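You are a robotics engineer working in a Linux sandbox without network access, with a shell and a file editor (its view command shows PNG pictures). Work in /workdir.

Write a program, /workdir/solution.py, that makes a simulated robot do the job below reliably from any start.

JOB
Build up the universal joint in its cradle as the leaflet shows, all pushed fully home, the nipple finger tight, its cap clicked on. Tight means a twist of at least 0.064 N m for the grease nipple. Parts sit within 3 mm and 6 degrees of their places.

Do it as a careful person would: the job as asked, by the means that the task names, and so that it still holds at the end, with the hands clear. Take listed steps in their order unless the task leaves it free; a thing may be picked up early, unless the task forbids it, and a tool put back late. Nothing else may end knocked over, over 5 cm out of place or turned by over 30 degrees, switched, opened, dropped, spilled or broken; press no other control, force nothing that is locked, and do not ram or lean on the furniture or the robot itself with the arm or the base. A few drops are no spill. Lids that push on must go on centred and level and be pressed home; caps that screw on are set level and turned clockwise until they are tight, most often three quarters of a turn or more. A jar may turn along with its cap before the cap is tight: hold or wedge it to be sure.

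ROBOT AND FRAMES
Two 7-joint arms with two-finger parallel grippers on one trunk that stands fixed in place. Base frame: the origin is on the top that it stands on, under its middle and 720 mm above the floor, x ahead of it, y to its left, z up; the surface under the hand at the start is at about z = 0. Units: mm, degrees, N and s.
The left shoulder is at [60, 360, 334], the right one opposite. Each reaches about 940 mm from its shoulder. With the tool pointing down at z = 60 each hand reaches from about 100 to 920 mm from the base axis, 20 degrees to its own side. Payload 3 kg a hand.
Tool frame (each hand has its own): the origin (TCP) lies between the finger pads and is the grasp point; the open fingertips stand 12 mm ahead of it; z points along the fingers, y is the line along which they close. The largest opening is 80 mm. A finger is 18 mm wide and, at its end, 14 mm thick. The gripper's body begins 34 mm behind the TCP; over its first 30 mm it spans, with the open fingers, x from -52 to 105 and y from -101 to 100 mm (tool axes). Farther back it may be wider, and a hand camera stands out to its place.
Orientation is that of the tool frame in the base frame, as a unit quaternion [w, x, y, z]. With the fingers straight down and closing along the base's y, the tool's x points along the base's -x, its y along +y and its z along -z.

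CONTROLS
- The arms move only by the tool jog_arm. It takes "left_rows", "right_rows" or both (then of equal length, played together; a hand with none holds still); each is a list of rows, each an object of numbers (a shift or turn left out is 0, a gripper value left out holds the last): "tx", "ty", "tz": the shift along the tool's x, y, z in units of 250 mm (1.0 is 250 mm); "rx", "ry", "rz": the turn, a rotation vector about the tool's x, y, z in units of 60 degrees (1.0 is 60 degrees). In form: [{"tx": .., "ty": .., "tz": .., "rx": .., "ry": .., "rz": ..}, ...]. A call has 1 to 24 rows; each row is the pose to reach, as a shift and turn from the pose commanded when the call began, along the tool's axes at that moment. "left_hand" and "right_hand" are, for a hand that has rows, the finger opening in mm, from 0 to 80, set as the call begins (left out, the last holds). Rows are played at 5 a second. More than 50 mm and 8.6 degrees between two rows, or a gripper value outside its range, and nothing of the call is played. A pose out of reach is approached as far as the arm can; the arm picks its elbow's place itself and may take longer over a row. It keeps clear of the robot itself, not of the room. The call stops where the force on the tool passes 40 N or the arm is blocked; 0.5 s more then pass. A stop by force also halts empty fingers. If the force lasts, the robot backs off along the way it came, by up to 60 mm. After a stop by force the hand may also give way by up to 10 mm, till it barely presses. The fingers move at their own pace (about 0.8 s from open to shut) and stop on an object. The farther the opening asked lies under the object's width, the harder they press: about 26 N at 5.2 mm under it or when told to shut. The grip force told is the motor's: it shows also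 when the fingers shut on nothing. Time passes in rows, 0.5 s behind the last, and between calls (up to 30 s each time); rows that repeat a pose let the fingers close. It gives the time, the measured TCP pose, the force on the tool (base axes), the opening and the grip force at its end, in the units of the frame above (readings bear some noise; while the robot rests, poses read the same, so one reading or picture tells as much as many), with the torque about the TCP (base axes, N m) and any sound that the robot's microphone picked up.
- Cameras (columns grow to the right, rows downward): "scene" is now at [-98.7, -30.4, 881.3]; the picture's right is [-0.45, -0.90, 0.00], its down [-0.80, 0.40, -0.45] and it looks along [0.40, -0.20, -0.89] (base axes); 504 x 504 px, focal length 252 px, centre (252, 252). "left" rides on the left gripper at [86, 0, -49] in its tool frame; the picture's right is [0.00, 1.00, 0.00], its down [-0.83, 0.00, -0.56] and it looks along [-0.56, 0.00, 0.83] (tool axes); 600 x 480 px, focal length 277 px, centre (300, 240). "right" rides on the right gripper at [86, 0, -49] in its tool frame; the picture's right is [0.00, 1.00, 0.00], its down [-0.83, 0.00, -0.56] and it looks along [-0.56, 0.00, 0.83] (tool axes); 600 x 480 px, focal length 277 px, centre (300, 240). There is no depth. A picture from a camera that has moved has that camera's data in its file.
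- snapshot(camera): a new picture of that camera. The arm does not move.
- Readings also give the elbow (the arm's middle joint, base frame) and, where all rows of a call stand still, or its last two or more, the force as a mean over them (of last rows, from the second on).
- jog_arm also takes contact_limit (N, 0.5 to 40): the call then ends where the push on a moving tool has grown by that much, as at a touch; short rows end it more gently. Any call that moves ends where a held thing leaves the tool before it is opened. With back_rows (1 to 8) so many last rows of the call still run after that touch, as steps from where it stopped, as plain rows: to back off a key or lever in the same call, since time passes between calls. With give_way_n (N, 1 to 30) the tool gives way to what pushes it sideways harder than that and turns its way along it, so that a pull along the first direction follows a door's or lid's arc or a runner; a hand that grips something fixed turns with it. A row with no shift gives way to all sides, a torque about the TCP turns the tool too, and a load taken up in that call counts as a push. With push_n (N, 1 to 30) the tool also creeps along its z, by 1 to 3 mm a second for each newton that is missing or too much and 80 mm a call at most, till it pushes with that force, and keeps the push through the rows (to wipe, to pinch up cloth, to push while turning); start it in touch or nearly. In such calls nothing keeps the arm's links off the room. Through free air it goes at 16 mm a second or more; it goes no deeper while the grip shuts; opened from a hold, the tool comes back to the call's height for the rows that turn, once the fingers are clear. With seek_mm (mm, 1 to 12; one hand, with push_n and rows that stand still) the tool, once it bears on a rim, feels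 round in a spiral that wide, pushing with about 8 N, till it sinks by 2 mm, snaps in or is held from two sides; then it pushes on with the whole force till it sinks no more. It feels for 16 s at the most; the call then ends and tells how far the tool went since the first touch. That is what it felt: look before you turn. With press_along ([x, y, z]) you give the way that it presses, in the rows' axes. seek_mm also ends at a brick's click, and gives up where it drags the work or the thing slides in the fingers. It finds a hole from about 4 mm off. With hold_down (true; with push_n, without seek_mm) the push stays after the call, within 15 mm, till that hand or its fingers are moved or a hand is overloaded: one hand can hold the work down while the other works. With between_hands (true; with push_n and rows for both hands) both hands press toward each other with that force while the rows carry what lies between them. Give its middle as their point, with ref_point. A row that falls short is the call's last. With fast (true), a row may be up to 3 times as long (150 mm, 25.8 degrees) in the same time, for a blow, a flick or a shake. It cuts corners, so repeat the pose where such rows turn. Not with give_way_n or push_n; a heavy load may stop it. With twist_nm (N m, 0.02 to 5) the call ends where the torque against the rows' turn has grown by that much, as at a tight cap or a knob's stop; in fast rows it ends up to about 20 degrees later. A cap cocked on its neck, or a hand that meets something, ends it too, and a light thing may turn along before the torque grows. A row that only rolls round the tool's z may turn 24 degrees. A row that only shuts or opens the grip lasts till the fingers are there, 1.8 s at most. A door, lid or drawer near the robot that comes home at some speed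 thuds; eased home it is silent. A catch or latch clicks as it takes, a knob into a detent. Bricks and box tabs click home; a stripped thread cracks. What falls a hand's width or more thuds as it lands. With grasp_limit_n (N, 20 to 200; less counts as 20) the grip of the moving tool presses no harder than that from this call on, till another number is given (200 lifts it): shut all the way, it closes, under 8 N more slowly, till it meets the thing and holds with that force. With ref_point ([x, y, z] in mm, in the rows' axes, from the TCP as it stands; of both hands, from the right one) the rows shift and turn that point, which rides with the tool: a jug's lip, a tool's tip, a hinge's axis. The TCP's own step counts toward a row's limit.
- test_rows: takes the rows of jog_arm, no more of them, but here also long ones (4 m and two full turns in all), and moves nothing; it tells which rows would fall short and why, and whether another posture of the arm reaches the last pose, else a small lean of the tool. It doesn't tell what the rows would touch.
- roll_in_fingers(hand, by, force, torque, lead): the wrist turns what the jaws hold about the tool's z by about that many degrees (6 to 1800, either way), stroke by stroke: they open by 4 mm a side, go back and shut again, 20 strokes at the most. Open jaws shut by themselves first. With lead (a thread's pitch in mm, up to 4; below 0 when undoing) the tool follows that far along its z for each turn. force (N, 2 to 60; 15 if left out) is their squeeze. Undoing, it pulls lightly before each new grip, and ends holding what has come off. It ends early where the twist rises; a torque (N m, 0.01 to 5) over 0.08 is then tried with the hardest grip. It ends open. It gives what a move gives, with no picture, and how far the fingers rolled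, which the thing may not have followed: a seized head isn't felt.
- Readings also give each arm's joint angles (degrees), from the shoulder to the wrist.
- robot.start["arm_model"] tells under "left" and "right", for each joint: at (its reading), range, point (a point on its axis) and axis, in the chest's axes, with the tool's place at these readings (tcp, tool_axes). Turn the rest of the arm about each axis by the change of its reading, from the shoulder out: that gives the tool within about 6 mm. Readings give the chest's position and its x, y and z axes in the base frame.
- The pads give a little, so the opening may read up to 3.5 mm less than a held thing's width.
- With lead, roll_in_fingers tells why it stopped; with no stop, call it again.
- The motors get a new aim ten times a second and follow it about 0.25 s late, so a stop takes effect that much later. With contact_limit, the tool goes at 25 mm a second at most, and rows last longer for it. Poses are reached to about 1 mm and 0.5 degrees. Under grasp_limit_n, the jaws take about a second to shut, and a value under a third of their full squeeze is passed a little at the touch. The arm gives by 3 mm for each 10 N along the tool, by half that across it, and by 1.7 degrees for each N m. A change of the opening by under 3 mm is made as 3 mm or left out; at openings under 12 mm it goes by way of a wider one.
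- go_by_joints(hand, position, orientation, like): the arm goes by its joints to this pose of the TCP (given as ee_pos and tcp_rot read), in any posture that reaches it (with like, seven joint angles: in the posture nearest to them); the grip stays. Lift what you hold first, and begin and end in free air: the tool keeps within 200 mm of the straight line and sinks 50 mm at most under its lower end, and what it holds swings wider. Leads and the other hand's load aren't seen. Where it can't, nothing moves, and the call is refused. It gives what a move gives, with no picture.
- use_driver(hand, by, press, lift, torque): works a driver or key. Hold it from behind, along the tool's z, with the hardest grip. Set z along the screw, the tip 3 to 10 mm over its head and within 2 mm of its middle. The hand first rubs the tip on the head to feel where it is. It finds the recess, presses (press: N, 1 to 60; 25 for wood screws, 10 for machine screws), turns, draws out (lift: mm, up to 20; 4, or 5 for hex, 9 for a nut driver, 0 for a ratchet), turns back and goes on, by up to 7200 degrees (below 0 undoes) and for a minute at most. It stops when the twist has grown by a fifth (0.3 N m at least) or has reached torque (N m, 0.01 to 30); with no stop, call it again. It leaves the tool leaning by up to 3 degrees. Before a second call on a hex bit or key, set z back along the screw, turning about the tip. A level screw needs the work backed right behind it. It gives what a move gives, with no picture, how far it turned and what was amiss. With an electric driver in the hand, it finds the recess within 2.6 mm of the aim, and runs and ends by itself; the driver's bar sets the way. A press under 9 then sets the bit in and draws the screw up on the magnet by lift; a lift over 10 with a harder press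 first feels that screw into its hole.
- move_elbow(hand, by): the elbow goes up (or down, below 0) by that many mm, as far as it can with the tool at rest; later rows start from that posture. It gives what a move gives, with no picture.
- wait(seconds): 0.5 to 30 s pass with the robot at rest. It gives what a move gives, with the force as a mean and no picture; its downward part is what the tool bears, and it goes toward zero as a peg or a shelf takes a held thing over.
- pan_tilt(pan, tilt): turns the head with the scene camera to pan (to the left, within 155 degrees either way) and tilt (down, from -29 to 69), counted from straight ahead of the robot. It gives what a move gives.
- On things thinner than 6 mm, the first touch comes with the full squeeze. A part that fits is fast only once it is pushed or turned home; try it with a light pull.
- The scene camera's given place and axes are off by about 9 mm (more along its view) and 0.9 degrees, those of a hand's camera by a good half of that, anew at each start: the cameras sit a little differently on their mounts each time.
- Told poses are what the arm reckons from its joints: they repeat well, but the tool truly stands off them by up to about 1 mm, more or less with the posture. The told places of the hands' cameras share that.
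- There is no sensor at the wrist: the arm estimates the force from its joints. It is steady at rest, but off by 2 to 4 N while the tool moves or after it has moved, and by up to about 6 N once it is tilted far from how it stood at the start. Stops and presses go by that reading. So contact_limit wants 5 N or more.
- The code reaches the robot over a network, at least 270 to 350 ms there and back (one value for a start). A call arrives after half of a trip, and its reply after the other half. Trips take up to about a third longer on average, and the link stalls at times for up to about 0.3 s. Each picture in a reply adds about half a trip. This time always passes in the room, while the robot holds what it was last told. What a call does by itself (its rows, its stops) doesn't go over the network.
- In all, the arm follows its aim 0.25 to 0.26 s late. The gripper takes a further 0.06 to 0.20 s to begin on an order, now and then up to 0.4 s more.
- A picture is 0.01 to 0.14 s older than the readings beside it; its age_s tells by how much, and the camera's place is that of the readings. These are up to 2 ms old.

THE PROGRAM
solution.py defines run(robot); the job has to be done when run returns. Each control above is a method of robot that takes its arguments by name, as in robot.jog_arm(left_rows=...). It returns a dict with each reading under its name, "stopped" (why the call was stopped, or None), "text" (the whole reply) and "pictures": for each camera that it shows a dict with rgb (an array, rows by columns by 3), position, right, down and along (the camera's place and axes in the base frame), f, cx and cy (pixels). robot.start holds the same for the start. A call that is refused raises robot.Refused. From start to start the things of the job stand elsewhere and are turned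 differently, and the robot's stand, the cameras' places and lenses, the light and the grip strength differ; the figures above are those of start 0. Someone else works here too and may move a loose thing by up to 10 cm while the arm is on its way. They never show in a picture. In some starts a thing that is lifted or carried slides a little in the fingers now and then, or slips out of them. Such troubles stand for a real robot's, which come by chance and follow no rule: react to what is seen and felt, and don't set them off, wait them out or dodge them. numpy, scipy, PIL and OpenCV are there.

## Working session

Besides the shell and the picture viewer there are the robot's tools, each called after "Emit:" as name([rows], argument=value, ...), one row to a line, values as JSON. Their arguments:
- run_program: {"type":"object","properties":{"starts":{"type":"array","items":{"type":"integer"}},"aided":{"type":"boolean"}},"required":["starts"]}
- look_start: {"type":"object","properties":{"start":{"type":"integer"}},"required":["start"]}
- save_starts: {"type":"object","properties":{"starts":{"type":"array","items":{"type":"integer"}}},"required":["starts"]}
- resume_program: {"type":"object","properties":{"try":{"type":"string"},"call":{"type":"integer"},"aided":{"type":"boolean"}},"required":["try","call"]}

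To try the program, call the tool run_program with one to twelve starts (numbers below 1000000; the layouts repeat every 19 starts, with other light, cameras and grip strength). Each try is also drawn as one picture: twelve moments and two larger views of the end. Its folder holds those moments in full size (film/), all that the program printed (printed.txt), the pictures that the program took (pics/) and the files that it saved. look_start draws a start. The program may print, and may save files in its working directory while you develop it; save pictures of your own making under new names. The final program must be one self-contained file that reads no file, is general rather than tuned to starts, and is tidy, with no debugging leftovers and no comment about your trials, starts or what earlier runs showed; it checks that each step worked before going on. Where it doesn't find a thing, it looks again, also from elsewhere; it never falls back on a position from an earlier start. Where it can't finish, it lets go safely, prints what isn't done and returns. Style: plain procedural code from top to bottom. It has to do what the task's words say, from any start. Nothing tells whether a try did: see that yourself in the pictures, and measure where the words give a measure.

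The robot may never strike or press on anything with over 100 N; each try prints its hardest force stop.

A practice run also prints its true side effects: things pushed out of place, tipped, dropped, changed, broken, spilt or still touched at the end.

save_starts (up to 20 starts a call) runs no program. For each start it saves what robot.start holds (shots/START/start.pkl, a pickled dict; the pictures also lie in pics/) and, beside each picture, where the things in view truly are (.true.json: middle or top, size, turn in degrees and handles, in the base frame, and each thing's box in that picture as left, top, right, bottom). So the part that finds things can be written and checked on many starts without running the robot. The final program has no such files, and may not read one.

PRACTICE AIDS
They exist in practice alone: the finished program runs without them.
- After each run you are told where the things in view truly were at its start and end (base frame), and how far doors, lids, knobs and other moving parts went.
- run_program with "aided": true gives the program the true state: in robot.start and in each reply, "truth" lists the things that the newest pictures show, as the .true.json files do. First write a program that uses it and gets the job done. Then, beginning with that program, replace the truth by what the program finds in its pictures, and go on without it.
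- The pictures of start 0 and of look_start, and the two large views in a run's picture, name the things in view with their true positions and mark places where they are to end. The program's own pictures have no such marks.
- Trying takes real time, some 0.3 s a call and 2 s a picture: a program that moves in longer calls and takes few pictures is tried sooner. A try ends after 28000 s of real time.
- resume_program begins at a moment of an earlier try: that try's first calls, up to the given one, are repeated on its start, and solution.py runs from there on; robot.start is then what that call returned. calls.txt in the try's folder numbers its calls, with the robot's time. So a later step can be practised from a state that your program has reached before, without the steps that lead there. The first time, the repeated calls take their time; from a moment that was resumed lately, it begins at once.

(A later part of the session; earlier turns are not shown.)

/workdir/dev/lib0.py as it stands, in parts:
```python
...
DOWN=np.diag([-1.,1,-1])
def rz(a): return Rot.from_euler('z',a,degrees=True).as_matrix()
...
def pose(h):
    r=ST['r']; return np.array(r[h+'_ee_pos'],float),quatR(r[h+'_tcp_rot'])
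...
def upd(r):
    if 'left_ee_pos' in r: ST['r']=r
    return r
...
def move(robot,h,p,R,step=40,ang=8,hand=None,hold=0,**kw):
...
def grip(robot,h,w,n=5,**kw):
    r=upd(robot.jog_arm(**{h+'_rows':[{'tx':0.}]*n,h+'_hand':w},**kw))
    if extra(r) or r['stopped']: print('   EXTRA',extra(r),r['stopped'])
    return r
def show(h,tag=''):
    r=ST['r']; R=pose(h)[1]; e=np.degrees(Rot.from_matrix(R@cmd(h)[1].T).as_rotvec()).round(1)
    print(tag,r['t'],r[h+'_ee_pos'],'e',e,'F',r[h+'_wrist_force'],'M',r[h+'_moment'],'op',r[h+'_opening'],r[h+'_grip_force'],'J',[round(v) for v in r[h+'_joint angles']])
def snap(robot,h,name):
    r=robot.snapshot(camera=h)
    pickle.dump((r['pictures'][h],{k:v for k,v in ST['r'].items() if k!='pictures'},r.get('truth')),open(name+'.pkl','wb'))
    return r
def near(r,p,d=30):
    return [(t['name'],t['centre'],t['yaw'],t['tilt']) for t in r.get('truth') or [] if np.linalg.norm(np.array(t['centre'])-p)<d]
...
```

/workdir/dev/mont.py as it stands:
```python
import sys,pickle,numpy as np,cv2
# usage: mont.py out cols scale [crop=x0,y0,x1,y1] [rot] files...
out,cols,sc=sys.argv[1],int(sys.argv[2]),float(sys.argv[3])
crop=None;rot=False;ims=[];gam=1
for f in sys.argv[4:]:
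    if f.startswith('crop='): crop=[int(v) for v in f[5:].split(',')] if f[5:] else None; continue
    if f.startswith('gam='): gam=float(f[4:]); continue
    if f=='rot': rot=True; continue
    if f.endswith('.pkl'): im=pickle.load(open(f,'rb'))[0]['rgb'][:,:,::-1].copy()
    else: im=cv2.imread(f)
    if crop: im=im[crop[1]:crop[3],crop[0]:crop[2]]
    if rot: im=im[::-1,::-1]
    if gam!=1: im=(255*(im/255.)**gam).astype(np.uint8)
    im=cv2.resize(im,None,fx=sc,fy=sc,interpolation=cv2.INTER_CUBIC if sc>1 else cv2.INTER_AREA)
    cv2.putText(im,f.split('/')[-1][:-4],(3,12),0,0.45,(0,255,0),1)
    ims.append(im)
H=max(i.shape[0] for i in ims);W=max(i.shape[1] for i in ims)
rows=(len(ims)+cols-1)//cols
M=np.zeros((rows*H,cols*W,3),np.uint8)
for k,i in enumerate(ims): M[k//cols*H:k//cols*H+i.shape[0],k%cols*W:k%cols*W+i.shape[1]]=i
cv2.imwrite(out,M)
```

View /workdir/m1.png

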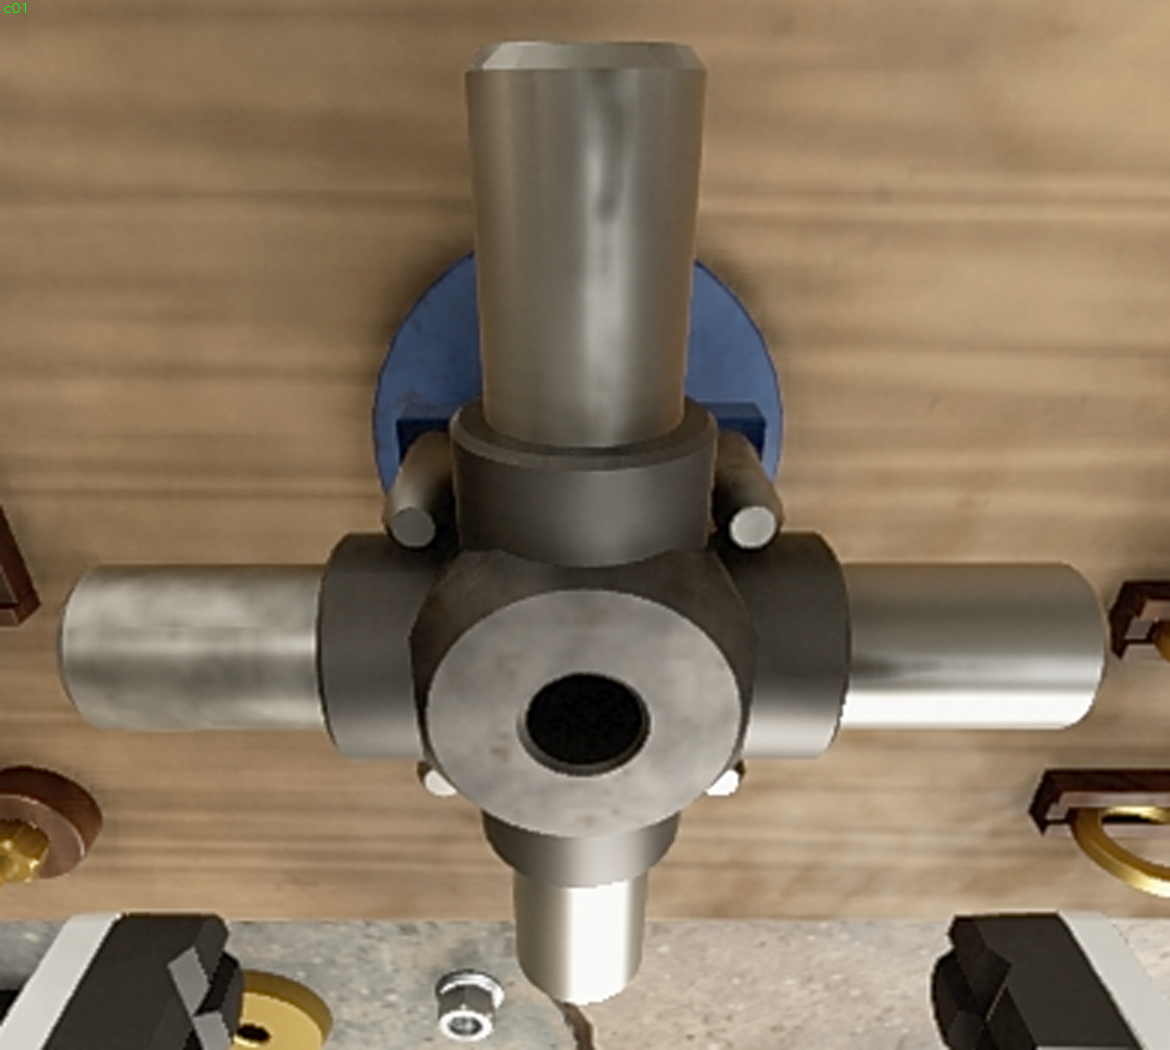

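```bash
cd /workdir; cat > dev/edge.py <<'EOF'
import pickle,glob,numpy as np,cv2
from scipy.optimize import least_squares
from scipy.ndimage import map_coordinates
from scipy.spatial.transform import Rotation as Rot
def unit(v): v=np.asarray(v,float); return v/np.linalg.norm(v,axis=-1,keepdims=True)
def rv(v): return Rot.from_rotvec(v,degrees=True).as_matrix()
MOUNT_R=Rot.from_matrix(np.array([[0,1,0],[-.8272,0,-.5619],[-.5619,0,.8272]]).T).as_matrix(); MOUNT_P=np.array([86.2,0,-49.5])
def load(f,h='left'):
    p,r,t=pickle.load(open(f,'rb'))
    q=r[h+'_tcp_rot']
    Rc=Rot.from_matrix(np.array([p['right'],p['down'],p['along']]).T).as_matrix()
    return dict(rgb=p['rgb'],img=cv2.GaussianBlur(p['rgb'].astype(np.float32),(0,0),0.6),pos=np.array(p['position']),R=Rc,f=p['f'],r=r,truth=t,name=f,
      tp=np.array(r[h+'_ee_pos']),tR=Rot.from_quat(q[1:]+q[:1]).as_matrix(),op=r[h+'_opening'])
def proj(eye,Rc,P,f=277.1,k1=0):
    Q=(P-eye)@Rc; x=Q[:,:2]/Q[:,2:]
    return x*f*(1+k1*(x**2).sum(1,keepdims=True))+[299.5,239.5]
def basis(a):
    a=unit(a); u=unit(np.cross(a,[0,0,1.] if abs(a[2])<.9 else [1.,0,0])); return a,u,np.cross(a,u)
def turned(o,a,prof,eye,rims=None,sides=None,n=48):
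    a,u,v=basis(a); P=[];T=[];L=[]; th=np.arange(n)*2*np.pi/n
    rad=np.outer(np.cos(th),u)+np.outer(np.sin(th),v)
    for i in (range(len(prof)) if rims is None else rims):
        s,r=prof[i]; P.append(o+s*a+r*rad);T.append(np.cross(a,rad));L+=[i]*n
    e=eye-o; eu,ev=e@u,e@v; d=np.hypot(eu,ev)
    for i in sides or []:
        (s0,r),(s1,_)=prof[i],prof[i+1]
        for sg in (1,-1):
            t=np.arctan2(ev,eu)+sg*np.arccos(min(r/d,1)); k=np.linspace(.08,.92,12)
            P.append(o+np.outer(s0+(s1-s0)*k,a)+r*(np.cos(t)*u+np.sin(t)*v));T.append(np.tile(a,(12,1)));L+=[100+i]*12
    return np.vstack(P),np.vstack(T),np.array(L)
def inside(X,o,a,prof,m=.15):
    a=unit(a); D=X-o; s=D@a; r=np.sqrt(np.maximum((D**2).sum(-1)-s*s,0))+m
    c=np.zeros(s.shape,bool)
    for (s0,r0),(s1,r1) in zip(prof,prof[1:]+prof[:1]):
        if s0!=s1: c^=((s0>s)!=(s1>s))&(r<r0+(r1-r0)*(s-s0)/(s1-s0))
    return c
def rays(P,eye,L=110):
    t=np.r_[0.5,1,np.arange(1.5,L,1.)]; return P[:,None]+unit(eye-P)[:,None]*t[None,:,None]
def find(img,uv,n,reach):
    t=np.arange(-reach-1,reach+1.01,.5); tg=np.c_[-n[:,1],n[:,0]]
    pr=0
    for k in (-1.5,0,1.5):
        X=(uv[:,None]+k*tg[:,None]+t[None,:,None]*n[:,None]).astype(np.float32)
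        pr=pr+cv2.remap(img,X[...,0],X[...,1],cv2.INTER_CUBIC,borderMode=cv2.BORDER_REPLICATE)/3
    g=np.linalg.norm(pr[:,2:]-pr[:,:-2],axis=2); t=t[1:-1]
    pk=(g[:,1:-1]>=g[:,2:])&(g[:,1:-1]>g[:,:-2])
    sc=np.where(pk,np.sqrt(g[:,1:-1])*np.exp(-(t[1:-1]/reach)**2),0); j=sc.argmax(1)+1; i=np.arange(len(j))
    a,b,c=g[i,j-1],g[i,j],g[i,j+1]
    return t[j]+.25*(a-c)/np.minimum(a-2*b+c,-1e-6),np.where(sc.max(1)>0,b,0)
def draw(v,uv,name=None,sc=3,crop=None,uv2=None):
    im=(255*(v['rgb'][:,:,::-1]/255.)**.7).astype(np.uint8); im=cv2.resize(im,None,fx=sc,fy=sc,interpolation=cv2.INTER_CUBIC)
    for U,c in ((uv,(0,255,0)),(uv2,(255,0,255))):
        if U is not None:
            for x,y in U: cv2.circle(im,(int((x+.5)*sc*4-2),int((y+.5)*sc*4-2)),4,c,-1,cv2.LINE_AA,2)
    if crop: im=im[crop[1]*sc:crop[3]*sc,crop[0]*sc:crop[2]*sc]
    if name: cv2.imwrite(name,im)
    return im
EOF
cat > dev/geo_cross.py <<'EOF'
import sys; sys.path.insert(0,'dev')
from edge import *
V=[load(f) for f in sorted(glob.glob('runs/003_start0/c[0-9]*.pkl')+['runs/003_start0/s0.pkl'])]
USE=sys.argv[1]
G=dict(rj=11.,L=64.,ch=1.8,chl=2.5,rs=15.,ls=32.,cs=1.,rt=17.,ht=17.,rh=6.5,rb=35.,hb=-73.,f=277.1,k1=0.)
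def parts(g):
    arm=[(20,0),(20,g['rs']),(g['ls']-g['cs'],g['rs']),(g['ls'],g['rs']-g['cs']),(g['ls'],g['rj']),(g['L']-g['chl'],g['rj']),(g['L'],g['rj']-g['ch']),(g['L'],0)]
    out=[(np.zeros(3),np.array(a,float),arm,[2,3,4,5,6],[1,4]) for a in ([1,0,0],[0,1,0],[-1,0,0],[0,-1,0])]
    out.append((np.zeros(3),np.array([0,0,1.]),[(-17,0),(-17,17),(-10,22),(10,22),(g['ht'],g['rt']),(g['ht'],g['rh']),(5,g['rh']),(5,0)],[4,5],[]))
    out.append((np.zeros(3),np.array([0,0,1.]),[(-79,0),(-79,g['rb']),(g['hb'],g['rb']),(g['hb'],12),(-22,12),(-22,28),(-17,28),(-17,0)],[2],[]))
    return out
keys=list(G); nv=len(V)
x=np.r_[np.zeros(6),[280,-186,94,0],[G[k] for k in keys],np.zeros(3*nv)]
x0=x.copy()
def cam(x,i):
    v=V[i]
    if USE=='cam': eye=v['pos']+v['R']@x[:3]
    else: eye=v['tp']+v['R']@MOUNT_R.T@MOUNT_P+v['R']@x[:3]
    eye=eye+x[10+len(keys)+3*i:][:3]; R=v['R']@rv(x[3:6]); Ro=rv([0,0,x[9]])
    return Ro.T@(eye-x[6:9]),Ro.T@R
def model(x,i):
    g=dict(zip(keys,x[10:])); eye,R=cam(x,i); ps=parts(g)
    o=[turned(o,a,p,eye,r,s) for o,a,p,r,s in ps]
    return np.vstack([a[0] for a in o]),np.vstack([a[1] for a in o]),eye,R,g,ps,np.concatenate([a[2]+1000*max(k-3,0) for k,a in enumerate(o)])
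for it,(reach,free) in enumerate([(14,10),(10,10),(6,10),(4,10),(4,99),(3,99),(2,99),(1.5,99),(1.5,99)]):
    obs=[]
    for i,v in enumerate(V):
        P,T,eye,R,g,ps,L=model(x,i); X=rays(P,eye); hid=np.zeros(len(P),bool)
        for o,a,p,_,_ in ps: hid|=inside(X,o,a,p).any(1)
        uv=proj(eye,R,P,g['f'],g['k1']); t=unit(proj(eye,R,P+.1*T,g['f'],g['k1'])-uv); n=np.c_[t[:,1],-t[:,0]]
        ok=~hid&(uv[:,0]>5)&(uv[:,0]<595)&(uv[:,1]>5)&(uv[:,1]<475)&((uv[:,1]<320)|(abs(uv[:,0]-305)<110))
        d,s=find(v['img'],uv[ok],n[ok],reach)
        obs.append((ok,uv[ok]+d[:,None]*n[ok],n[ok],np.clip(s/20,0,1),L[ok]))
    idx=np.arange(10 if free==10 else len(x))
    sig=np.r_[[5]*3,[.5]*3,[3,3,1,3],[2]*(len(keys)-2),[3,.02],[.5]*3*nv]
    def res(z):
        y=x.copy();y[idx]=z; out=[]
        for i,(ok,m,n,w,_) in enumerate(obs):
            P,T,eye,R,g,ps,L=model(y,i); out.append(((proj(eye,R,P[ok],g['f'],g['k1'])-m)*n).sum(1)*w)
        return np.concatenate(out+[.5*(y-x0)/sig])
    s=least_squares(res,x[idx],loss='cauchy',f_scale=reach/4,max_nfev=4); x[idx]=s.x
    print(it,np.median(abs(s.fun)).round(3),x[:10].round(2))
print({k:round(float(a),3) for k,a in zip(keys,x[10:])}); print(x[10+len(keys):].reshape(-1,3).round(2))
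pickle.dump((x[:6],x[6:10]),open('dev/cal_left0.pkl','wb'))
ims=[]
for i in (1,12):
    P,T,eye,R,g,ps,L=model(x,i); ims.append(draw(V[i],proj(eye,R,P[obs[i][0]],g['f'],g['k1']),sc=3,crop=(120,20,490,370) if i==1 else (190,90,420,440)))
cv2.imwrite('m1.png',np.hstack(ims))
EOF
python3 dev/geo_cross.py cam | tail -15;python3 dev/geo_cross.py tcp | tail -15
```

```text
  2.7975e+02 -1.8606e+02  9.4560e+01  1.3000e-01]
{'rj': 10.949, 'L': 63.967, 'ch': 1.64, 'chl': 1.808, 'rs': 14.88, 'ls': 30.973, 'cs': 1.035, 'rt': 18.003, 'ht': 16.837, 'rh': 6.626, 'rb': 34.588, 'hb': -73.088, 'f': 277.398, 'k1': -0.002}
[[-0.05  0.05  0.12]
 [ 0.15 -0.23  0.05]
 [ 0.25 -0.13 -0.22]
 [ 0.01  0.15  0.17]
 [ 0.02  0.17 -0.11]
 [-0.01 -0.18 -0.15]
 [ 0.04 -0.03 -0.04]
 [ 0.15  0.09  0.04]
 [ 0.08 -0.02  0.06]
 [ 0.03 -0.07  0.08]
 [-0.38 -0.01 -0.04]
 [-0.32  0.04  0.03]
 [-0.22  0.12 -0.13]]
  2.8051e+02 -1.8618e+02  9.4330e+01  1.3000e-01]
{'rj': 10.955, 'L': 64.0, 'ch': 1.64, 'chl': 1.809, 'rs': 14.888, 'ls': 30.989, 'cs': 1.035, 'rt': 18.013, 'ht': 16.843, 'rh': 6.626, 'rb': 34.671, 'hb': -73.169, 'f': 277.388, 'k1': -0.002}
[[ 0.02  0.11  0.09]
 [ 0.03  0.03  0.  ]
 [ 0.08 -0.07 -0.17]
 [-0.18  0.03  0.06]
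 [ 0.06  0.07 -0.39]
 [-0.38 -0.09 -0.54]
 [ 0.35 -0.17  0.69]
 [ 0.17 -0.18  0.03]
 [ 0.03 -0.02 -0.02]
 [ 0.01 -0.16  0.08]
 [ 0.12  0.2   0.14]
 [-0.27  0.06  0.04]
 [-0.18  0.21 -0.14]]
```

View /workdir/m1.png

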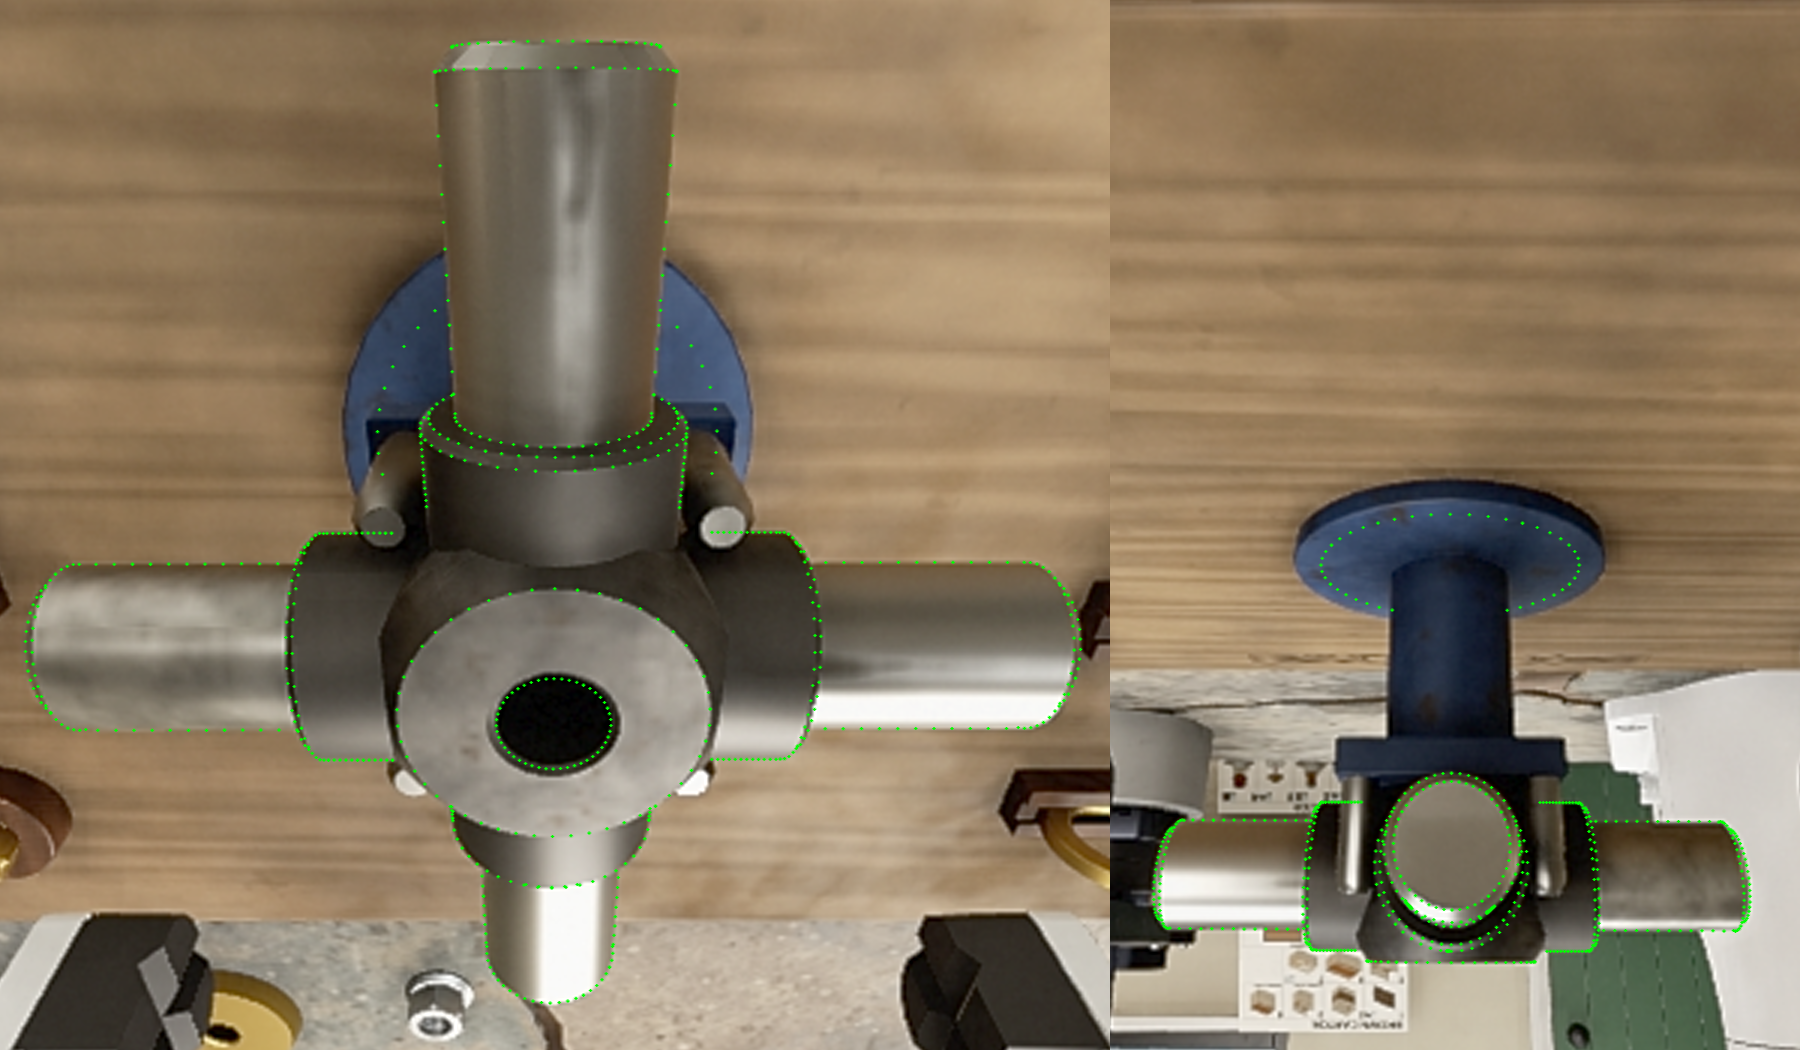

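```bash
cd /workdir; cat > dev/geo_fing.py <<'EOF'
import sys; sys.path.insert(0,'dev')
from edge import *
V=[load(f) for f in sorted(glob.glob('runs/003_start0/[cs][0-9]*.pkl'))]
c,_=pickle.load(open('dev/cal_left0.pkl','rb')); print(c)
eye=MOUNT_P+MOUNT_R@c[:3]; R=MOUNT_R@rv(c[3:]); print(eye)
m=np.mean([v['rgb'] for v in V],0)
P=[]
for sg in (1,-1):
    for a,b in [((9,40,12),(9,54,12)),((9,40,12),(9,40,-12)),((9,40,-12),(9,54,-12)),((9,40,12),(-9,40,12)),((9,40,-12),(-9,40,-12)),((-9,40,12),(-9,40,-12)),((9,50,12),(9,50,-12)),((-9,40,-12),(-9,50,-12))]:
        P+=list(np.linspace(a,b,10)*[1,sg,1])
uv=proj(eye,R,np.array(P))
v=dict(rgb=255*(m/255)**.7)
cv2.imwrite('m1.png',np.hstack([draw(v,uv,sc=8,crop=(100,315,205,420)),draw(v,uv,sc=8,crop=(410,315,515,420))]))
EOF
python3 dev/geo_fing.py
```

```text
[-1.84429683  4.7326256   5.32678298  0.35488063 -0.02131806  0.04431047]
[ 79.29202551  -1.84429683 -47.75293089]
```

View /workdir/m1.png

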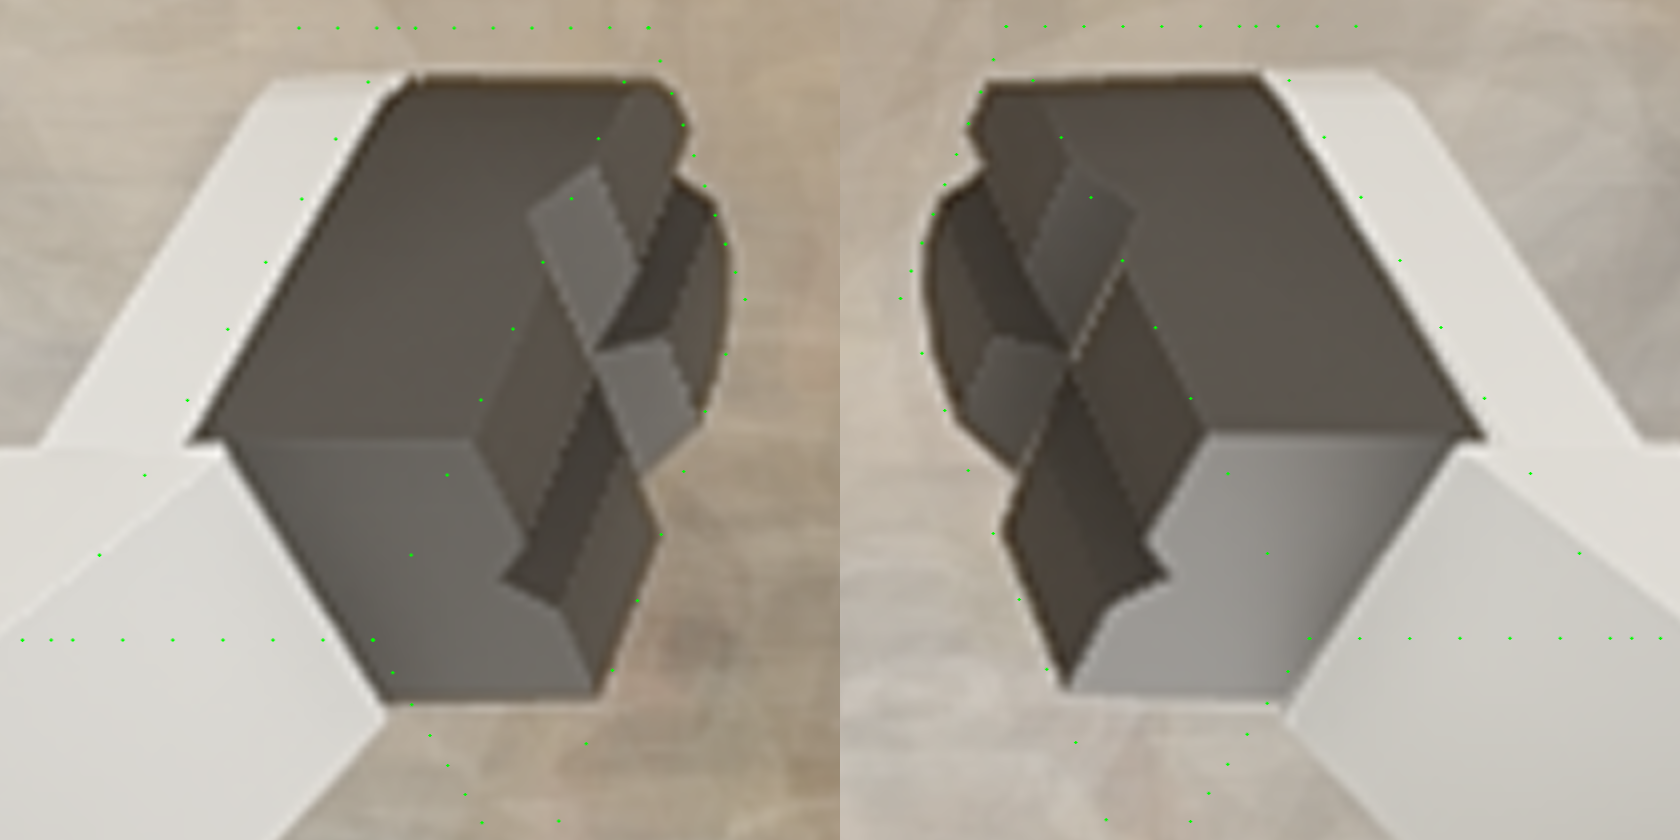

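```bash
cd /workdir; cat > dev/t.py <<'EOF'
import sys; sys.path.insert(0,'dev')
from edge import *
c,_=pickle.load(open('dev/cal_left0.pkl','rb'))
eye=MOUNT_P+MOUNT_R@c[:3]; R=MOUNT_R@rv(c[3:])
def ray(u,v): return R@[(u-299.5)/277.1,(v-239.5)/277.1,1]
def tri(l,r):
    a=ray(100+l[0]/8-.5,315+l[1]/8-.5); b=ray(410+(r[0]-840)/8-.5,315+r[1]/8-.5)
    return a,b
def onY(a,y): return eye+a*(y-eye[1])/a[1]
def onX(a,x): return eye+a*(x-eye[0])/a[0]
def onZ(a,z): return eye+a*(z-eye[2])/a[2]
for n,l,r in [('A near top',(472,438),(1210,432)),('B far top',(600,698),(1065,692)),('zgroove near top',(525,542),(1145,538)),('zgroove far top',(560,608),(1108,606)),('xgroove near up',(548,280),(1122,270)),('xgroove near low',(598,162),(1075,160)),('xg far up',(660,528),(1003,525)),('xg far low',(702,420),(958,418)),('near tip',(638,80),(1035,80))]:
    a,b=tri(l,r); print(n,onY(a,-40.05).round(2),onY(b,40.05).round(2))
A=onY(tri((472,438),(1210,432))[0],-40.05)
for n,l,r in [('outer near top',(188,442),(1487,438)),('outer tip',(412,78),(1262,72)),('xgroove bottom',(526,213),(1137,208)),('white tip',(270,82),(1385,72)),('white',(40,445),(1642,440))]:
    a,b=tri(l,r); print(n,onX(a,A[0]).round(2),onX(b,A[0]).round(2))
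for n,l,r in [('zgroove bottom',(502,580),(1170,576)),('outer far top',(385,705),(1288,700)),('outer near top',(222,440),(1455,440))]:
    a,b=tri(l,r); print(n,onZ(a,A[2]).round(2),onZ(b,A[2]).round(2))
EOF
python3 dev/t.py
```

```text
A near top [  8.42 -40.05  -5.01] [ 9.07 40.05 -5.24]
B far top [ -8.86 -40.05  -5.08] [-8.37 40.05 -5.15]
zgroove near top [  1.87 -40.05  -4.97] [ 2.09 40.05 -5.  ]
zgroove far top [ -2.74 -40.05  -4.88] [-2.47 40.05 -5.  ]
xgroove near up [  8.05 -40.05   1.26] [ 8.61 40.05  1.23]
xgroove near low [  8.23 -40.05   6.21] [ 9.07 40.05  5.6 ]
xg far up [ -8.77 -40.05   1.48] [-8.   40.05  1.13]
xg far low [ -9.08 -40.05   6.34] [-8.19 40.05  5.84]
near tip [  7.97 -40.05  10.27] [ 9.06 40.05  9.32]
outer near top [  8.42 -49.59  -5.15] [ 8.42 49.69 -5.07]
outer tip [  8.42 -48.77  10.01] [ 8.42 49.55 10.22]
xgroove bottom [  8.42 -41.78   3.82] [ 8.42 41.86  3.97]
white tip [  8.42 -54.28   9.82] [ 8.42 54.41 10.22]
white [  8.42 -54.52  -5.25] [ 8.42 54.88 -5.15]
zgroove bottom [ -0.57 -41.52  -5.01] [-0.39 41.68 -5.01]
outer far top [ -9.53 -48.49  -5.01] [-9.26 48.88 -5.01]
outer near top [  8.31 -48.55  -5.01] [ 8.21 48.72 -5.01]
```

```bash
cd /workdir; cat dev/lib0.py > solution.py; cat >> solution.py <<'EOF'
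def insert(robot,h,src,name,R,d,front,home,w):
    C=np.array([280.5,-186.2,94.3]); up=np.array([0,0,3.5]); src=np.array(src,float)
    move(robot,h,src+[0,0,130],R,hand=56)
    move(robot,h,src+[0,0,40],R); snap(robot,h,name+'_above')
    move(robot,h,src+up,R,step=15,contact_limit=10); show(h,'down'); snap(robot,h,name+'_at')
    for x in w:
        r=grip(robot,h,x,6); show(h,f'grip {x}'); 
    r=snap(robot,h,name+'_grip'); print(near(r,src))
    move(robot,h,src+[0,0,110],R,step=25); show(h,'lift')
    move(robot,h,C+d*(64+front+6)+[0,0,45],R); r=snap(robot,h,name+'_high'); print(near(r,pose(h)[0]))
    move(robot,h,C+d*(64+front+6)+up,R,hold=2); show(h,'pre'); r=snap(robot,h,name+'_pre'); print(near(r,pose(h)[0]))
    s=64+front
    while s>home-3:
        s-=6 if s>home+6 else 2
        r=move(robot,h,C+d*s+up,R,step=2,hold=2); show(h,f's={s}'); print('      ',near(r,pose(h)[0],10))
        if r['stopped'] or abs(np.dot(r[h+'_wrist_force'],d))>25: break
    snap(robot,h,name+'_home')
    grip(robot,h,50); show(h,'open')
    move(robot,h,pose(h)[0]+d*5+[0,0,45],R); r=snap(robot,h,name+'_after'); print(near(r,C,70))
    move(robot,h,pose(h)[0]+[0,0,30],R)
def run(robot):
    upd(robot.start)
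    h='left'
    move(robot,'right',[300,-800,360],rz(-60)@DOWN)
    move(robot,h,[330,-60,250],DOWN)
    d=np.array([-1.,0,0])
    insert(robot,h,[205.5,-37,33.3],'ring',DOWN,d,2.5,33.5,[0])
    insert(robot,h,[205.5,43,32.8],'seal',DOWN,d,3,39,[37,33,0])
    insert(robot,h,[300.5,-335,34.3],'cup',DOWN,-d,13.5,52,[0])
EOF
```

```text
(no output)
```

Emit:
run_program(starts=[0], aided=true)

```text
start 0: the program ran to its end; ended at 116 s after 78 calls; force stops 1, the hardest at 40 N; side effects: none; picture: runs/004_start0/film.png
truly, at the start (base frame, mm): dust ring middle [205.0, -37.0, 33.0], turned -90.0 degrees; rubber seal middle [205.0, 43.0, 33.0], turned -90.0 degrees; needle cup middle [215.0, -335.0, 34.0], turned -90.0 degrees; dust ring middle [263.0, -37.0, 33.0], turned -90.0 degrees; rubber seal middle [263.0, 43.0, 33.0], turned -90.0 degrees; dust ring middle [321.0, -37.0, 33.0], turned -90.0 degrees; rubber seal middle [321.0, 43.0, 33.0], turned -90.0 degrees; needle cup middle [300.0, -335.0, 34.0], turned -90.0 degrees; dust ring middle [379.0, -37.0, 33.0], turned -90.0 degrees; rubber seal middle [379.0, 43.0, 33.0], turned -90.0 degrees; needle cup middle [300.0, -415.0, 34.0], turned -90.0 degrees; grease nipple middle [385.0, -336.0, 33.0], turned -90.0 degrees; dust cap middle [422.0, -434.0, 22.0], turned 57.0 degrees; leaflet middle [773.0, 29.0, 133.0], turned -94.0 degrees; pebble middle [605.0, 34.0, 4.0], turned -71.0 degrees; pebble middle [600.0, -27.0, 5.0], turned 53.0 degrees
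truly, at the end (base frame, mm): 
.4 [299.9, -335.5, 69.8] e [0. 0. 0.] F [-0.8, -1.9, 3.8] M [0.75, -0.07, -0.05] op 0.0 20.3 J [40, 65, 47, 74, -49, 62, 93]
[('needle cup', [309.0, -337.0, 34.0], -90.0, 90)]
   EXTRA {'stops so far': '1, the hardest at 40 N'}
lift 92.3 [301.0, -333.6, 142.5] e [-0.3 -0.1 -0.3] F [-0.4, -1.8, -1.3] M [0.19, -0.32, -0.17] op 0.0 20.9 J [37, 58, 50, 77, -45, 65, 92]
   EXTRA {'stops so far': '1, the hardest at 40 N'}
[]
   EXTRA {'stops so far': '1, the hardest at 40 N'}
pre 96.3 [365.1, -185.8, 95.3] e [-0.3 -0.2 -0.3] F [-0.9, -0.7, 1.4] M [0.18, -0.55, -0.01] op 0.0 20.0 J [14, 48, 52, 107, -50, 50, 91]
[]
   EXTRA {'stops so far': '1, the hardest at 40 N'}
   STOP None
s=71.5 99.2 [359.0, -184.7, 95.8] e [0. 0. 0.] F [12.5, -1.2, -0.9] M [0.24, -0.03, 0.19] op 0.0 20.3 J [14, 48, 52, 108, -50, 49, 92]
       []
   EXTRA {'stops so far': '1, the hardest at 40 N'}
s=65.5 101.8 [347.3, -185.1, 97.1] e [-0.1 -0.1  0.2] F [16.2, -1.1, -0.8] M [0.3, -0.14, -0.08] op 0.0 20.5 J [14, 47, 52, 109, -49, 49, 93]
       []
   EXTRA {'stops so far': '1, the hardest at 40 N'}
s=59.5 103.7 [341.9, -185.4, 97.1] e [-0.1 -0.1  0.2] F [16.4, 0.3, -1.9] M [0.19, -0.14, -0.14] op 0.0 20.4 J [14, 47, 52, 110, -49, 49, 93]
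       []
   EXTRA {'stops so far': '1, the hardest at 40 N'}
s=53.5 105.5 [336.5, -185.5, 97.2] e [-0.1 -0.1  0.2] F [18.0, 1.0, -1.7] M [0.3, 0.07, -0.02] op 0.0 20.4 J [15, 46, 52, 110, -49, 49, 94]
       []
   EXTRA {'stops so far': '1, the hardest at 40 N'}
s=51.5 106.9 [334.1, -185.7, 97.1] e [-0.1 -0.1  0.2] F [17.8, 0.1, -1.7] M [0.31, 0.02, 0.01] op 0.0 20.0 J [15, 46, 52, 111, -49, 49, 94]
       []
   EXTRA {'stops so far': '1, the hardest at 40 N'}
s=49.5 108.3 [332.0, -185.7, 97.3] e [-0.1 -0.1  0.3] F [16.9, -0.7, -1.7] M [0.39, -0.04, 0.0] op 0.0 19.3 J [15, 46, 52, 111, -49, 49, 94]
       []
   EXTRA {'stops so far': '1, the hardest at 40 N'}
s=47.5 109.8 [329.5, -185.4, 97.4] e [-0.1 -0.1  0.2] F [17.2, -1.9, -1.2] M [0.52, 0.02, 0.07] op 0.0 20.2 J [15, 46, 52, 111, -49, 48, 94]
       []
   EXTRA {'stops so far': '1, the hardest at 40 N'} None
open 113.3 [329.8, -185.4, 97.3] e [-0.1 -0.   0.3] F [0.0, -0.8, 0.1] M [0.26, -0.15, -0.05] op 50.0 0.1 J [15, 46, 52, 111, -49, 48, 94]
   EXTRA {'stops so far': '1, the hardest at 40 N'}
[('dust ring', [222.0, -189.0, 94.0], -89.0, 90), ('lorry joint cross', [256.0, -189.0, 94.0], -89.0, 0), ('joint board', [276.0, -188.0, 50.0], -88.0, 0)]
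   EXTRA {'stops so far': '1, the hardest at 40 N'}
```

```bash
cd /workdir; R=$(ls -d runs/* | tail -1); sed 's/ J \[.*//' $R/printed.txt | head -90
```

```text
down 11.6 [204.9, -36.4, 36.6] e [0. 0. 0.] F [-0.3, -1.1, 1.5] M [0.17, -0.21, 0.02] op 56.0 0.0
grip 0 14.6 [205.5, -36.9, 38.0] e [-0.2 -0.1  0.1] F [-0.6, -3.7, 1.7] M [0.23, -0.15, 0.08] op 35.0 26.4
[('dust ring', [205.0, -37.0, 34.0], -90.0, 90)]
lift 16.9 [205.0, -35.9, 143.5] e [-0.1 -0.   0.1] F [0.0, -0.8, -2.2] M [0.04, -0.03, -0.25] op 35.0 26.2
[('dust ring', [208.0, -185.0, 135.0], -90.0, 90)]
pre 20.7 [207.2, -185.3, 98.2] e [-0.2 -0.   0.1] F [0.0, 0.3, -0.3] M [0.13, -0.1, -0.08] op 35.0 25.8
[('dust ring', [207.0, -185.0, 94.0], -90.0, 90)]
s=60.5 23.6 [219.9, -185.6, 98.3] e [-0.2 -0.   0.1] F [-0.6, -0.3, -0.1] M [0.26, -0.36, -0.26] op 35.0 25.7
       [('dust ring', [220.0, -186.0, 94.0], -90.0, 90)]
s=54.5 25.4 [225.5, -186.0, 98.2] e [-0.2 -0.   0.1] F [-0.4, -0.9, -0.6] M [0.18, -0.14, -0.03] op 35.0 25.7
       [('dust ring', [225.0, -186.0, 94.0], -90.0, 90)]
s=48.5 27.3 [231.3, -185.8, 98.4] e [-0.2 -0.   0.1] F [-1.7, -2.3, 0.7] M [0.01, -0.15, 0.11] op 35.0 26.3
       [('dust ring', [231.0, -185.0, 94.0], -90.0, 90)]
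s=42.5 29.1 [238.2, -185.8, 98.2] e [-0.2 -0.   0.1] F [0.1, -0.8, 0.8] M [0.24, -0.23, -0.17] op 35.0 26.3
       [('dust ring', [238.0, -185.0, 94.0], -90.0, 90)]
s=36.5 31.0 [243.7, -186.1, 98.0] e [-0.2 -0.   0.1] F [-1.1, -0.3, 1.4] M [0.0, -0.33, -0.08] op 35.0 25.4
       [('dust ring', [243.0, -186.0, 94.0], -90.0, 90)]
s=34.5 32.4 [245.5, -185.7, 98.3] e [-0.2 -0.1  0.1] F [-1.7, -1.1, 1.0] M [-0.04, -0.37, -0.06] op 35.0 26.1
       [('dust ring', [245.0, -185.0, 94.0], -90.0, 90)]
s=32.5 33.8 [246.9, -185.6, 98.3] e [-0.2 -0.   0. ] F [-4.1, -1.8, -1.3] M [0.02, -0.2, -0.04] op 35.0 25.5
       [('dust ring', [247.0, -186.0, 94.0], -90.0, 90)]
s=30.5 35.3 [247.4, -185.8, 98.3] e [-0.1 -0.   0. ] F [-7.2, -0.6, -0.3] M [0.16, -0.15, 0.04] op 35.0 25.9
       [('dust ring', [247.0, -186.0, 94.0], -90.0, 90)]
open 38.2 [247.4, -185.8, 98.3] e [-0.2 -0.   0.1] F [-1.3, -1.1, -1.0] M [0.18, -0.16, 0.02] op 50.0 0.1
[('dust ring', [247.0, -186.0, 94.0], -90.0, 90), ('lorry joint cross', [280.0, -186.0, 94.0], -90.0, 0), ('joint board', [300.0, -186.0, 50.0], -90.0, 0)]
down 47.2 [205.5, 43.7, 36.2] e [-0.1 -0.   0.1] F [-1.2, -0.3, 0.6] M [0.03, -0.4, -0.14] op 56.0 0.0
grip 37 50.0 [205.7, 43.3, 37.4] e [-0.3 -0.1  0.1] F [0.7, -2.0, 2.7] M [0.19, 0.03, -0.13] op 37.1 0.8
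grip 33 52.2 [205.4, 44.4, 37.4] e [-0.3 -0.   0.1] F [1.6, 3.4, 4.5] M [0.09, 0.08, -0.3] op 34.6 4.4
   EXTRA {'stops so far': '1, the hardest at 40 N', 'stopped in row 1 (left hand)': 'the force on the tool passed its limit at 40 N (the readings are from after the stop); the commanded pose is now the measured one'} stopped in row 1 (left hand): the force on the tool passed its limit at 40 N (the readings are from after the stop); the commanded pose is now the measured one
grip 0 53.3 [205.6, 45.9, 37.7] e [-0.5 -0.2  0. ] F [0.2, -1.7, 0.5] M [0.13, -0.17, 0.03] op 31.8 0.0
[('rubber seal', [205.0, 45.0, 32.0], -90.0, 90)]
   EXTRA {'stops so far': '1, the hardest at 40 N'}
lift 55.7 [205.5, 45.9, 143.7] e [-0.1 -0.2 -0.1] F [1.4, 0.0, -0.6] M [-0.06, -0.14, -0.16] op 31.1 0.1
   EXTRA {'stops so far': '1, the hardest at 40 N'}
[]
   EXTRA {'stops so far': '1, the hardest at 40 N'}
pre 59.8 [207.8, -183.6, 99.6] e [-0.  -0.2 -0. ] F [0.1, -0.9, 0.7] M [0.06, -0.08, 0.0] op 31.1 0.0
[]
   EXTRA {'stops so far': '1, the hardest at 40 N'}
s=61 62.8 [219.2, -183.9, 99.5] e [-0.  -0.2 -0. ] F [-1.4, -0.4, -1.2] M [0.17, -0.31, -0.04] op 31.1 0.0
       []
   EXTRA {'stops so far': '1, the hardest at 40 N'}
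s=55 64.6 [226.1, -183.6, 99.8] e [-0.  -0.2 -0. ] F [-1.7, -0.2, 0.5] M [-0.06, -0.55, -0.17] op 31.1 0.1
       []
   EXTRA {'stops so far': '1, the hardest at 40 N'}
s=49 66.4 [231.6, -183.8, 99.6] e [-0.  -0.2 -0. ] F [-1.2, -0.9, 1.2] M [0.0, -0.32, -0.14] op 31.1 0.1
       []
   EXTRA {'stops so far': '1, the hardest at 40 N'}
s=43 68.3 [236.1, -183.8, 99.6] e [-0.  -0.1 -0.2] F [-5.0, 0.4, 0.3] M [0.01, -0.23, -0.13] op 30.8 0.1
       []
   EXTRA {'stops so far': '1, the hardest at 40 N'}
s=41 69.7 [236.2, -183.7, 99.6] e [-0.  -0.1 -0.3] F [-8.0, 0.2, 0.8] M [0.05, -0.14, -0.18] op 31.1 0.4
       []
   EXTRA {'stops so far': '1, the hardest at 40 N'}
s=39 71.2 [236.4, -184.0, 99.6] e [ 0.1 -0.  -0.6] F [-11.6, 2.8, 2.1] M [0.04, -0.13, -0.21] op 30.8 0.1
       []
   EXTRA {'stops so far': '1, the hardest at 40 N'}
   STOP None
s=37 72.6 [236.5, -184.1, 99.6] e [0. 0. 0.] F [-14.4, 2.6, 2.4] M [0.05, -0.12, -0.25] op 30.8 0.1
       []
   EXTRA {'stops so far': '1, the hardest at 40 N'}
s=35 74.8 [245.9, -186.7, 99.2] e [-0.2  0.1  0.2] F [-14.7, 2.3, 3.7] M [-0.14, -0.05, -0.31] op 30.8 0.0
       []
   EXTRA {'stops so far': '1, the hardest at 40 N'} None
open 78.0 [245.7, -186.7, 99.1] e [-0.2  0.1  0.1] F [-1.1, 1.2, 0.1] M [-0.17, -0.25, 0.03] op 50.0 0.0
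   EXTRA {'stops so far': '1, the hardest at 40 N'}
   STOP None
[('dust ring', [256.0, -189.0, 94.0], -88.0, 90), ('lorry joint cross', [290.0, -188.0, 94.0], -90.0, 0), ('joint board', [310.0, -188.0, 50.0], -90.0, 0)]
   EXTRA {'stops so far': '1, the hardest at 40 N'}
   EXTRA {'stops so far': '1, the hardest at 40 N'}
   EXTRA {'stops so far': '1, the hardest at 40 N'}
   EXTRA {'stops so far': '1, the hardest at 40 N', 'stopped in row 2 (left hand)': "the force on the tool changed by as much as was asked; the commanded pose now lies on the row's line, as far along as the tool got"}
   STOP stopped in row 2 (left hand): the force on the tool changed by as much as was asked; the commanded pose now lies on the row's line, as far along as the tool got
down 87.2 [299.8, -335.3, 69.4] e [0. 0. 0.] F [-0.8, -1.5, 2.8] M [0.7, -0.06, -0.03] op 56.0 0.0
   EXTRA {'stops so far': '1, the hardest at 40 N'} None
grip 0 90.4 [299.9, -335.5, 69.8] e [0. 0. 0.] F [-0.8, -1.9, 3.8] M [0.75, -0.07, -0.05] op 0.0 20.3
[('needle cup', [309.0, -337.0, 34.0], -90.0, 90)]
   EXTRA {'stops so far': '1, the hardest at 40 N'}
lift 92.3 [301.0, -333.6, 142.5] e [-0.3 -0.1 -0.3] F [-0.4, -1.8, -1.3] M [0.19, -0.32, -0.17] op 0.0 20.9
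   EXTRA {'stops so far': '1, the hardest at 40 N'}
[]
   EXTRA {'stops so far': '1, the hardest at 40 N'}
pre 96.3 [365.1, -185.8, 95.3] e [-0.3 -0.2 -0.3] F [-0.9, -0.7, 1.4] M [0.18, -0.55, -0.01] op 0.0 20.0
[]
   EXTRA {'stops so far': '1, the hardest at 40 N'}
   STOP None
s=71.5 99.2 [359.0, -184.7, 95.8] e [0. 0. 0.] F [12.5, -1.2, -0.9] M [0.24, -0.03, 0.19] op 0.0 20.3
       []
   EXTRA {'stops so far': '1, the hardest at 40 N'}
s=65.5 101.8 [347.3, -185.1, 97.1] e [-0.1 -0.1  0.2] F [16.2, -1.1, -0.8] M [0.3, -0.14, -0.08] op 0.0 20.5
```

```bash
cd /workdir; R=runs/004_start0; python3 dev/mont.py m1.png 3 1.5 gam=0.7 crop=100,180,500,480 $R/ring_at.pkl $R/ring_grip.pkl $R/ring_pre.pkl $R/ring_home.pkl $R/seal_at.pkl $R/seal_grip.pkl crop=100,60,500,450 $R/ring_high.pkl $R/ring_after.pkl $R/seal_high.pkl; cat $R/calls.txt | tr '\n' ';'
```

```text
1 3.3 s jog_arm;2 5.7 s jog_arm;3 7.4 s jog_arm;4 8.8 s jog_arm;5 9.2 s snapshot;6 11.6 s jog_arm;7 11.9 s snapshot;8 14.6 s jog_arm;9 14.9 s snapshot;10 16.9 s jog_arm;11 18.5 s jog_arm;12 18.9 s snapshot;13 20.7 s jog_arm;14 21.0 s snapshot;15 23.6 s jog_arm;16 25.4 s jog_arm;17 27.3 s jog_arm;18 29.1 s jog_arm;19 31.0 s jog_arm;20 32.4 s jog_arm;21 33.8 s jog_arm;22 35.3 s jog_arm;23 35.6 s snapshot;24 38.2 s jog_arm;25 39.5 s jog_arm;26 39.8 s snapshot;27 41.0 s jog_arm;28 43.0 s jog_arm;29 44.5 s jog_arm;30 44.8 s snapshot;31 47.2 s jog_arm;32 47.6 s snapshot;33 50.0 s jog_arm;34 52.2 s jog_arm;35 53.3 s jog_arm;36 53.6 s snapshot;37 55.7 s jog_arm;38 57.7 s jog_arm;39 58.0 s snapshot;40 59.8 s jog_arm;41 60.2 s snapshot;42 62.8 s jog_arm;43 64.6 s jog_arm;44 66.4 s jog_arm;45 68.3 s jog_arm;46 69.7 s jog_arm;47 71.2 s jog_arm;48 72.6 s jog_arm;49 74.8 s jog_arm;50 75.2 s snapshot;51 78.0 s jog_arm;52 79.3 s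 jog_arm;53 79.6 s snapshot;54 80.9 s jog_arm;55 83.5 s jog_arm;56 85.1 s jog_arm;57 85.4 s snapshot;58 87.2 s jog_arm;59 87.6 s snapshot;60 90.4 s jog_arm;61 90.7 s snapshot;62 92.3 s jog_arm;63 94.1 s jog_arm;64 94.5 s snapshot;65 96.3 s jog_arm;66 96.6 s snapshot;67 99.2 s jog_arm;68 101.8 s jog_arm;69 103.7 s jog_arm;70 105.5 s jog_arm;71 106.9 s jog_arm;72 108.3 s jog_arm;73 109.8 s jog_arm;74 110.1 s snapshot;75 113.3 s jog_arm;76 114.5 s jog_arm;77 114.8 s snapshot;78 116.0 s jog_arm;
```

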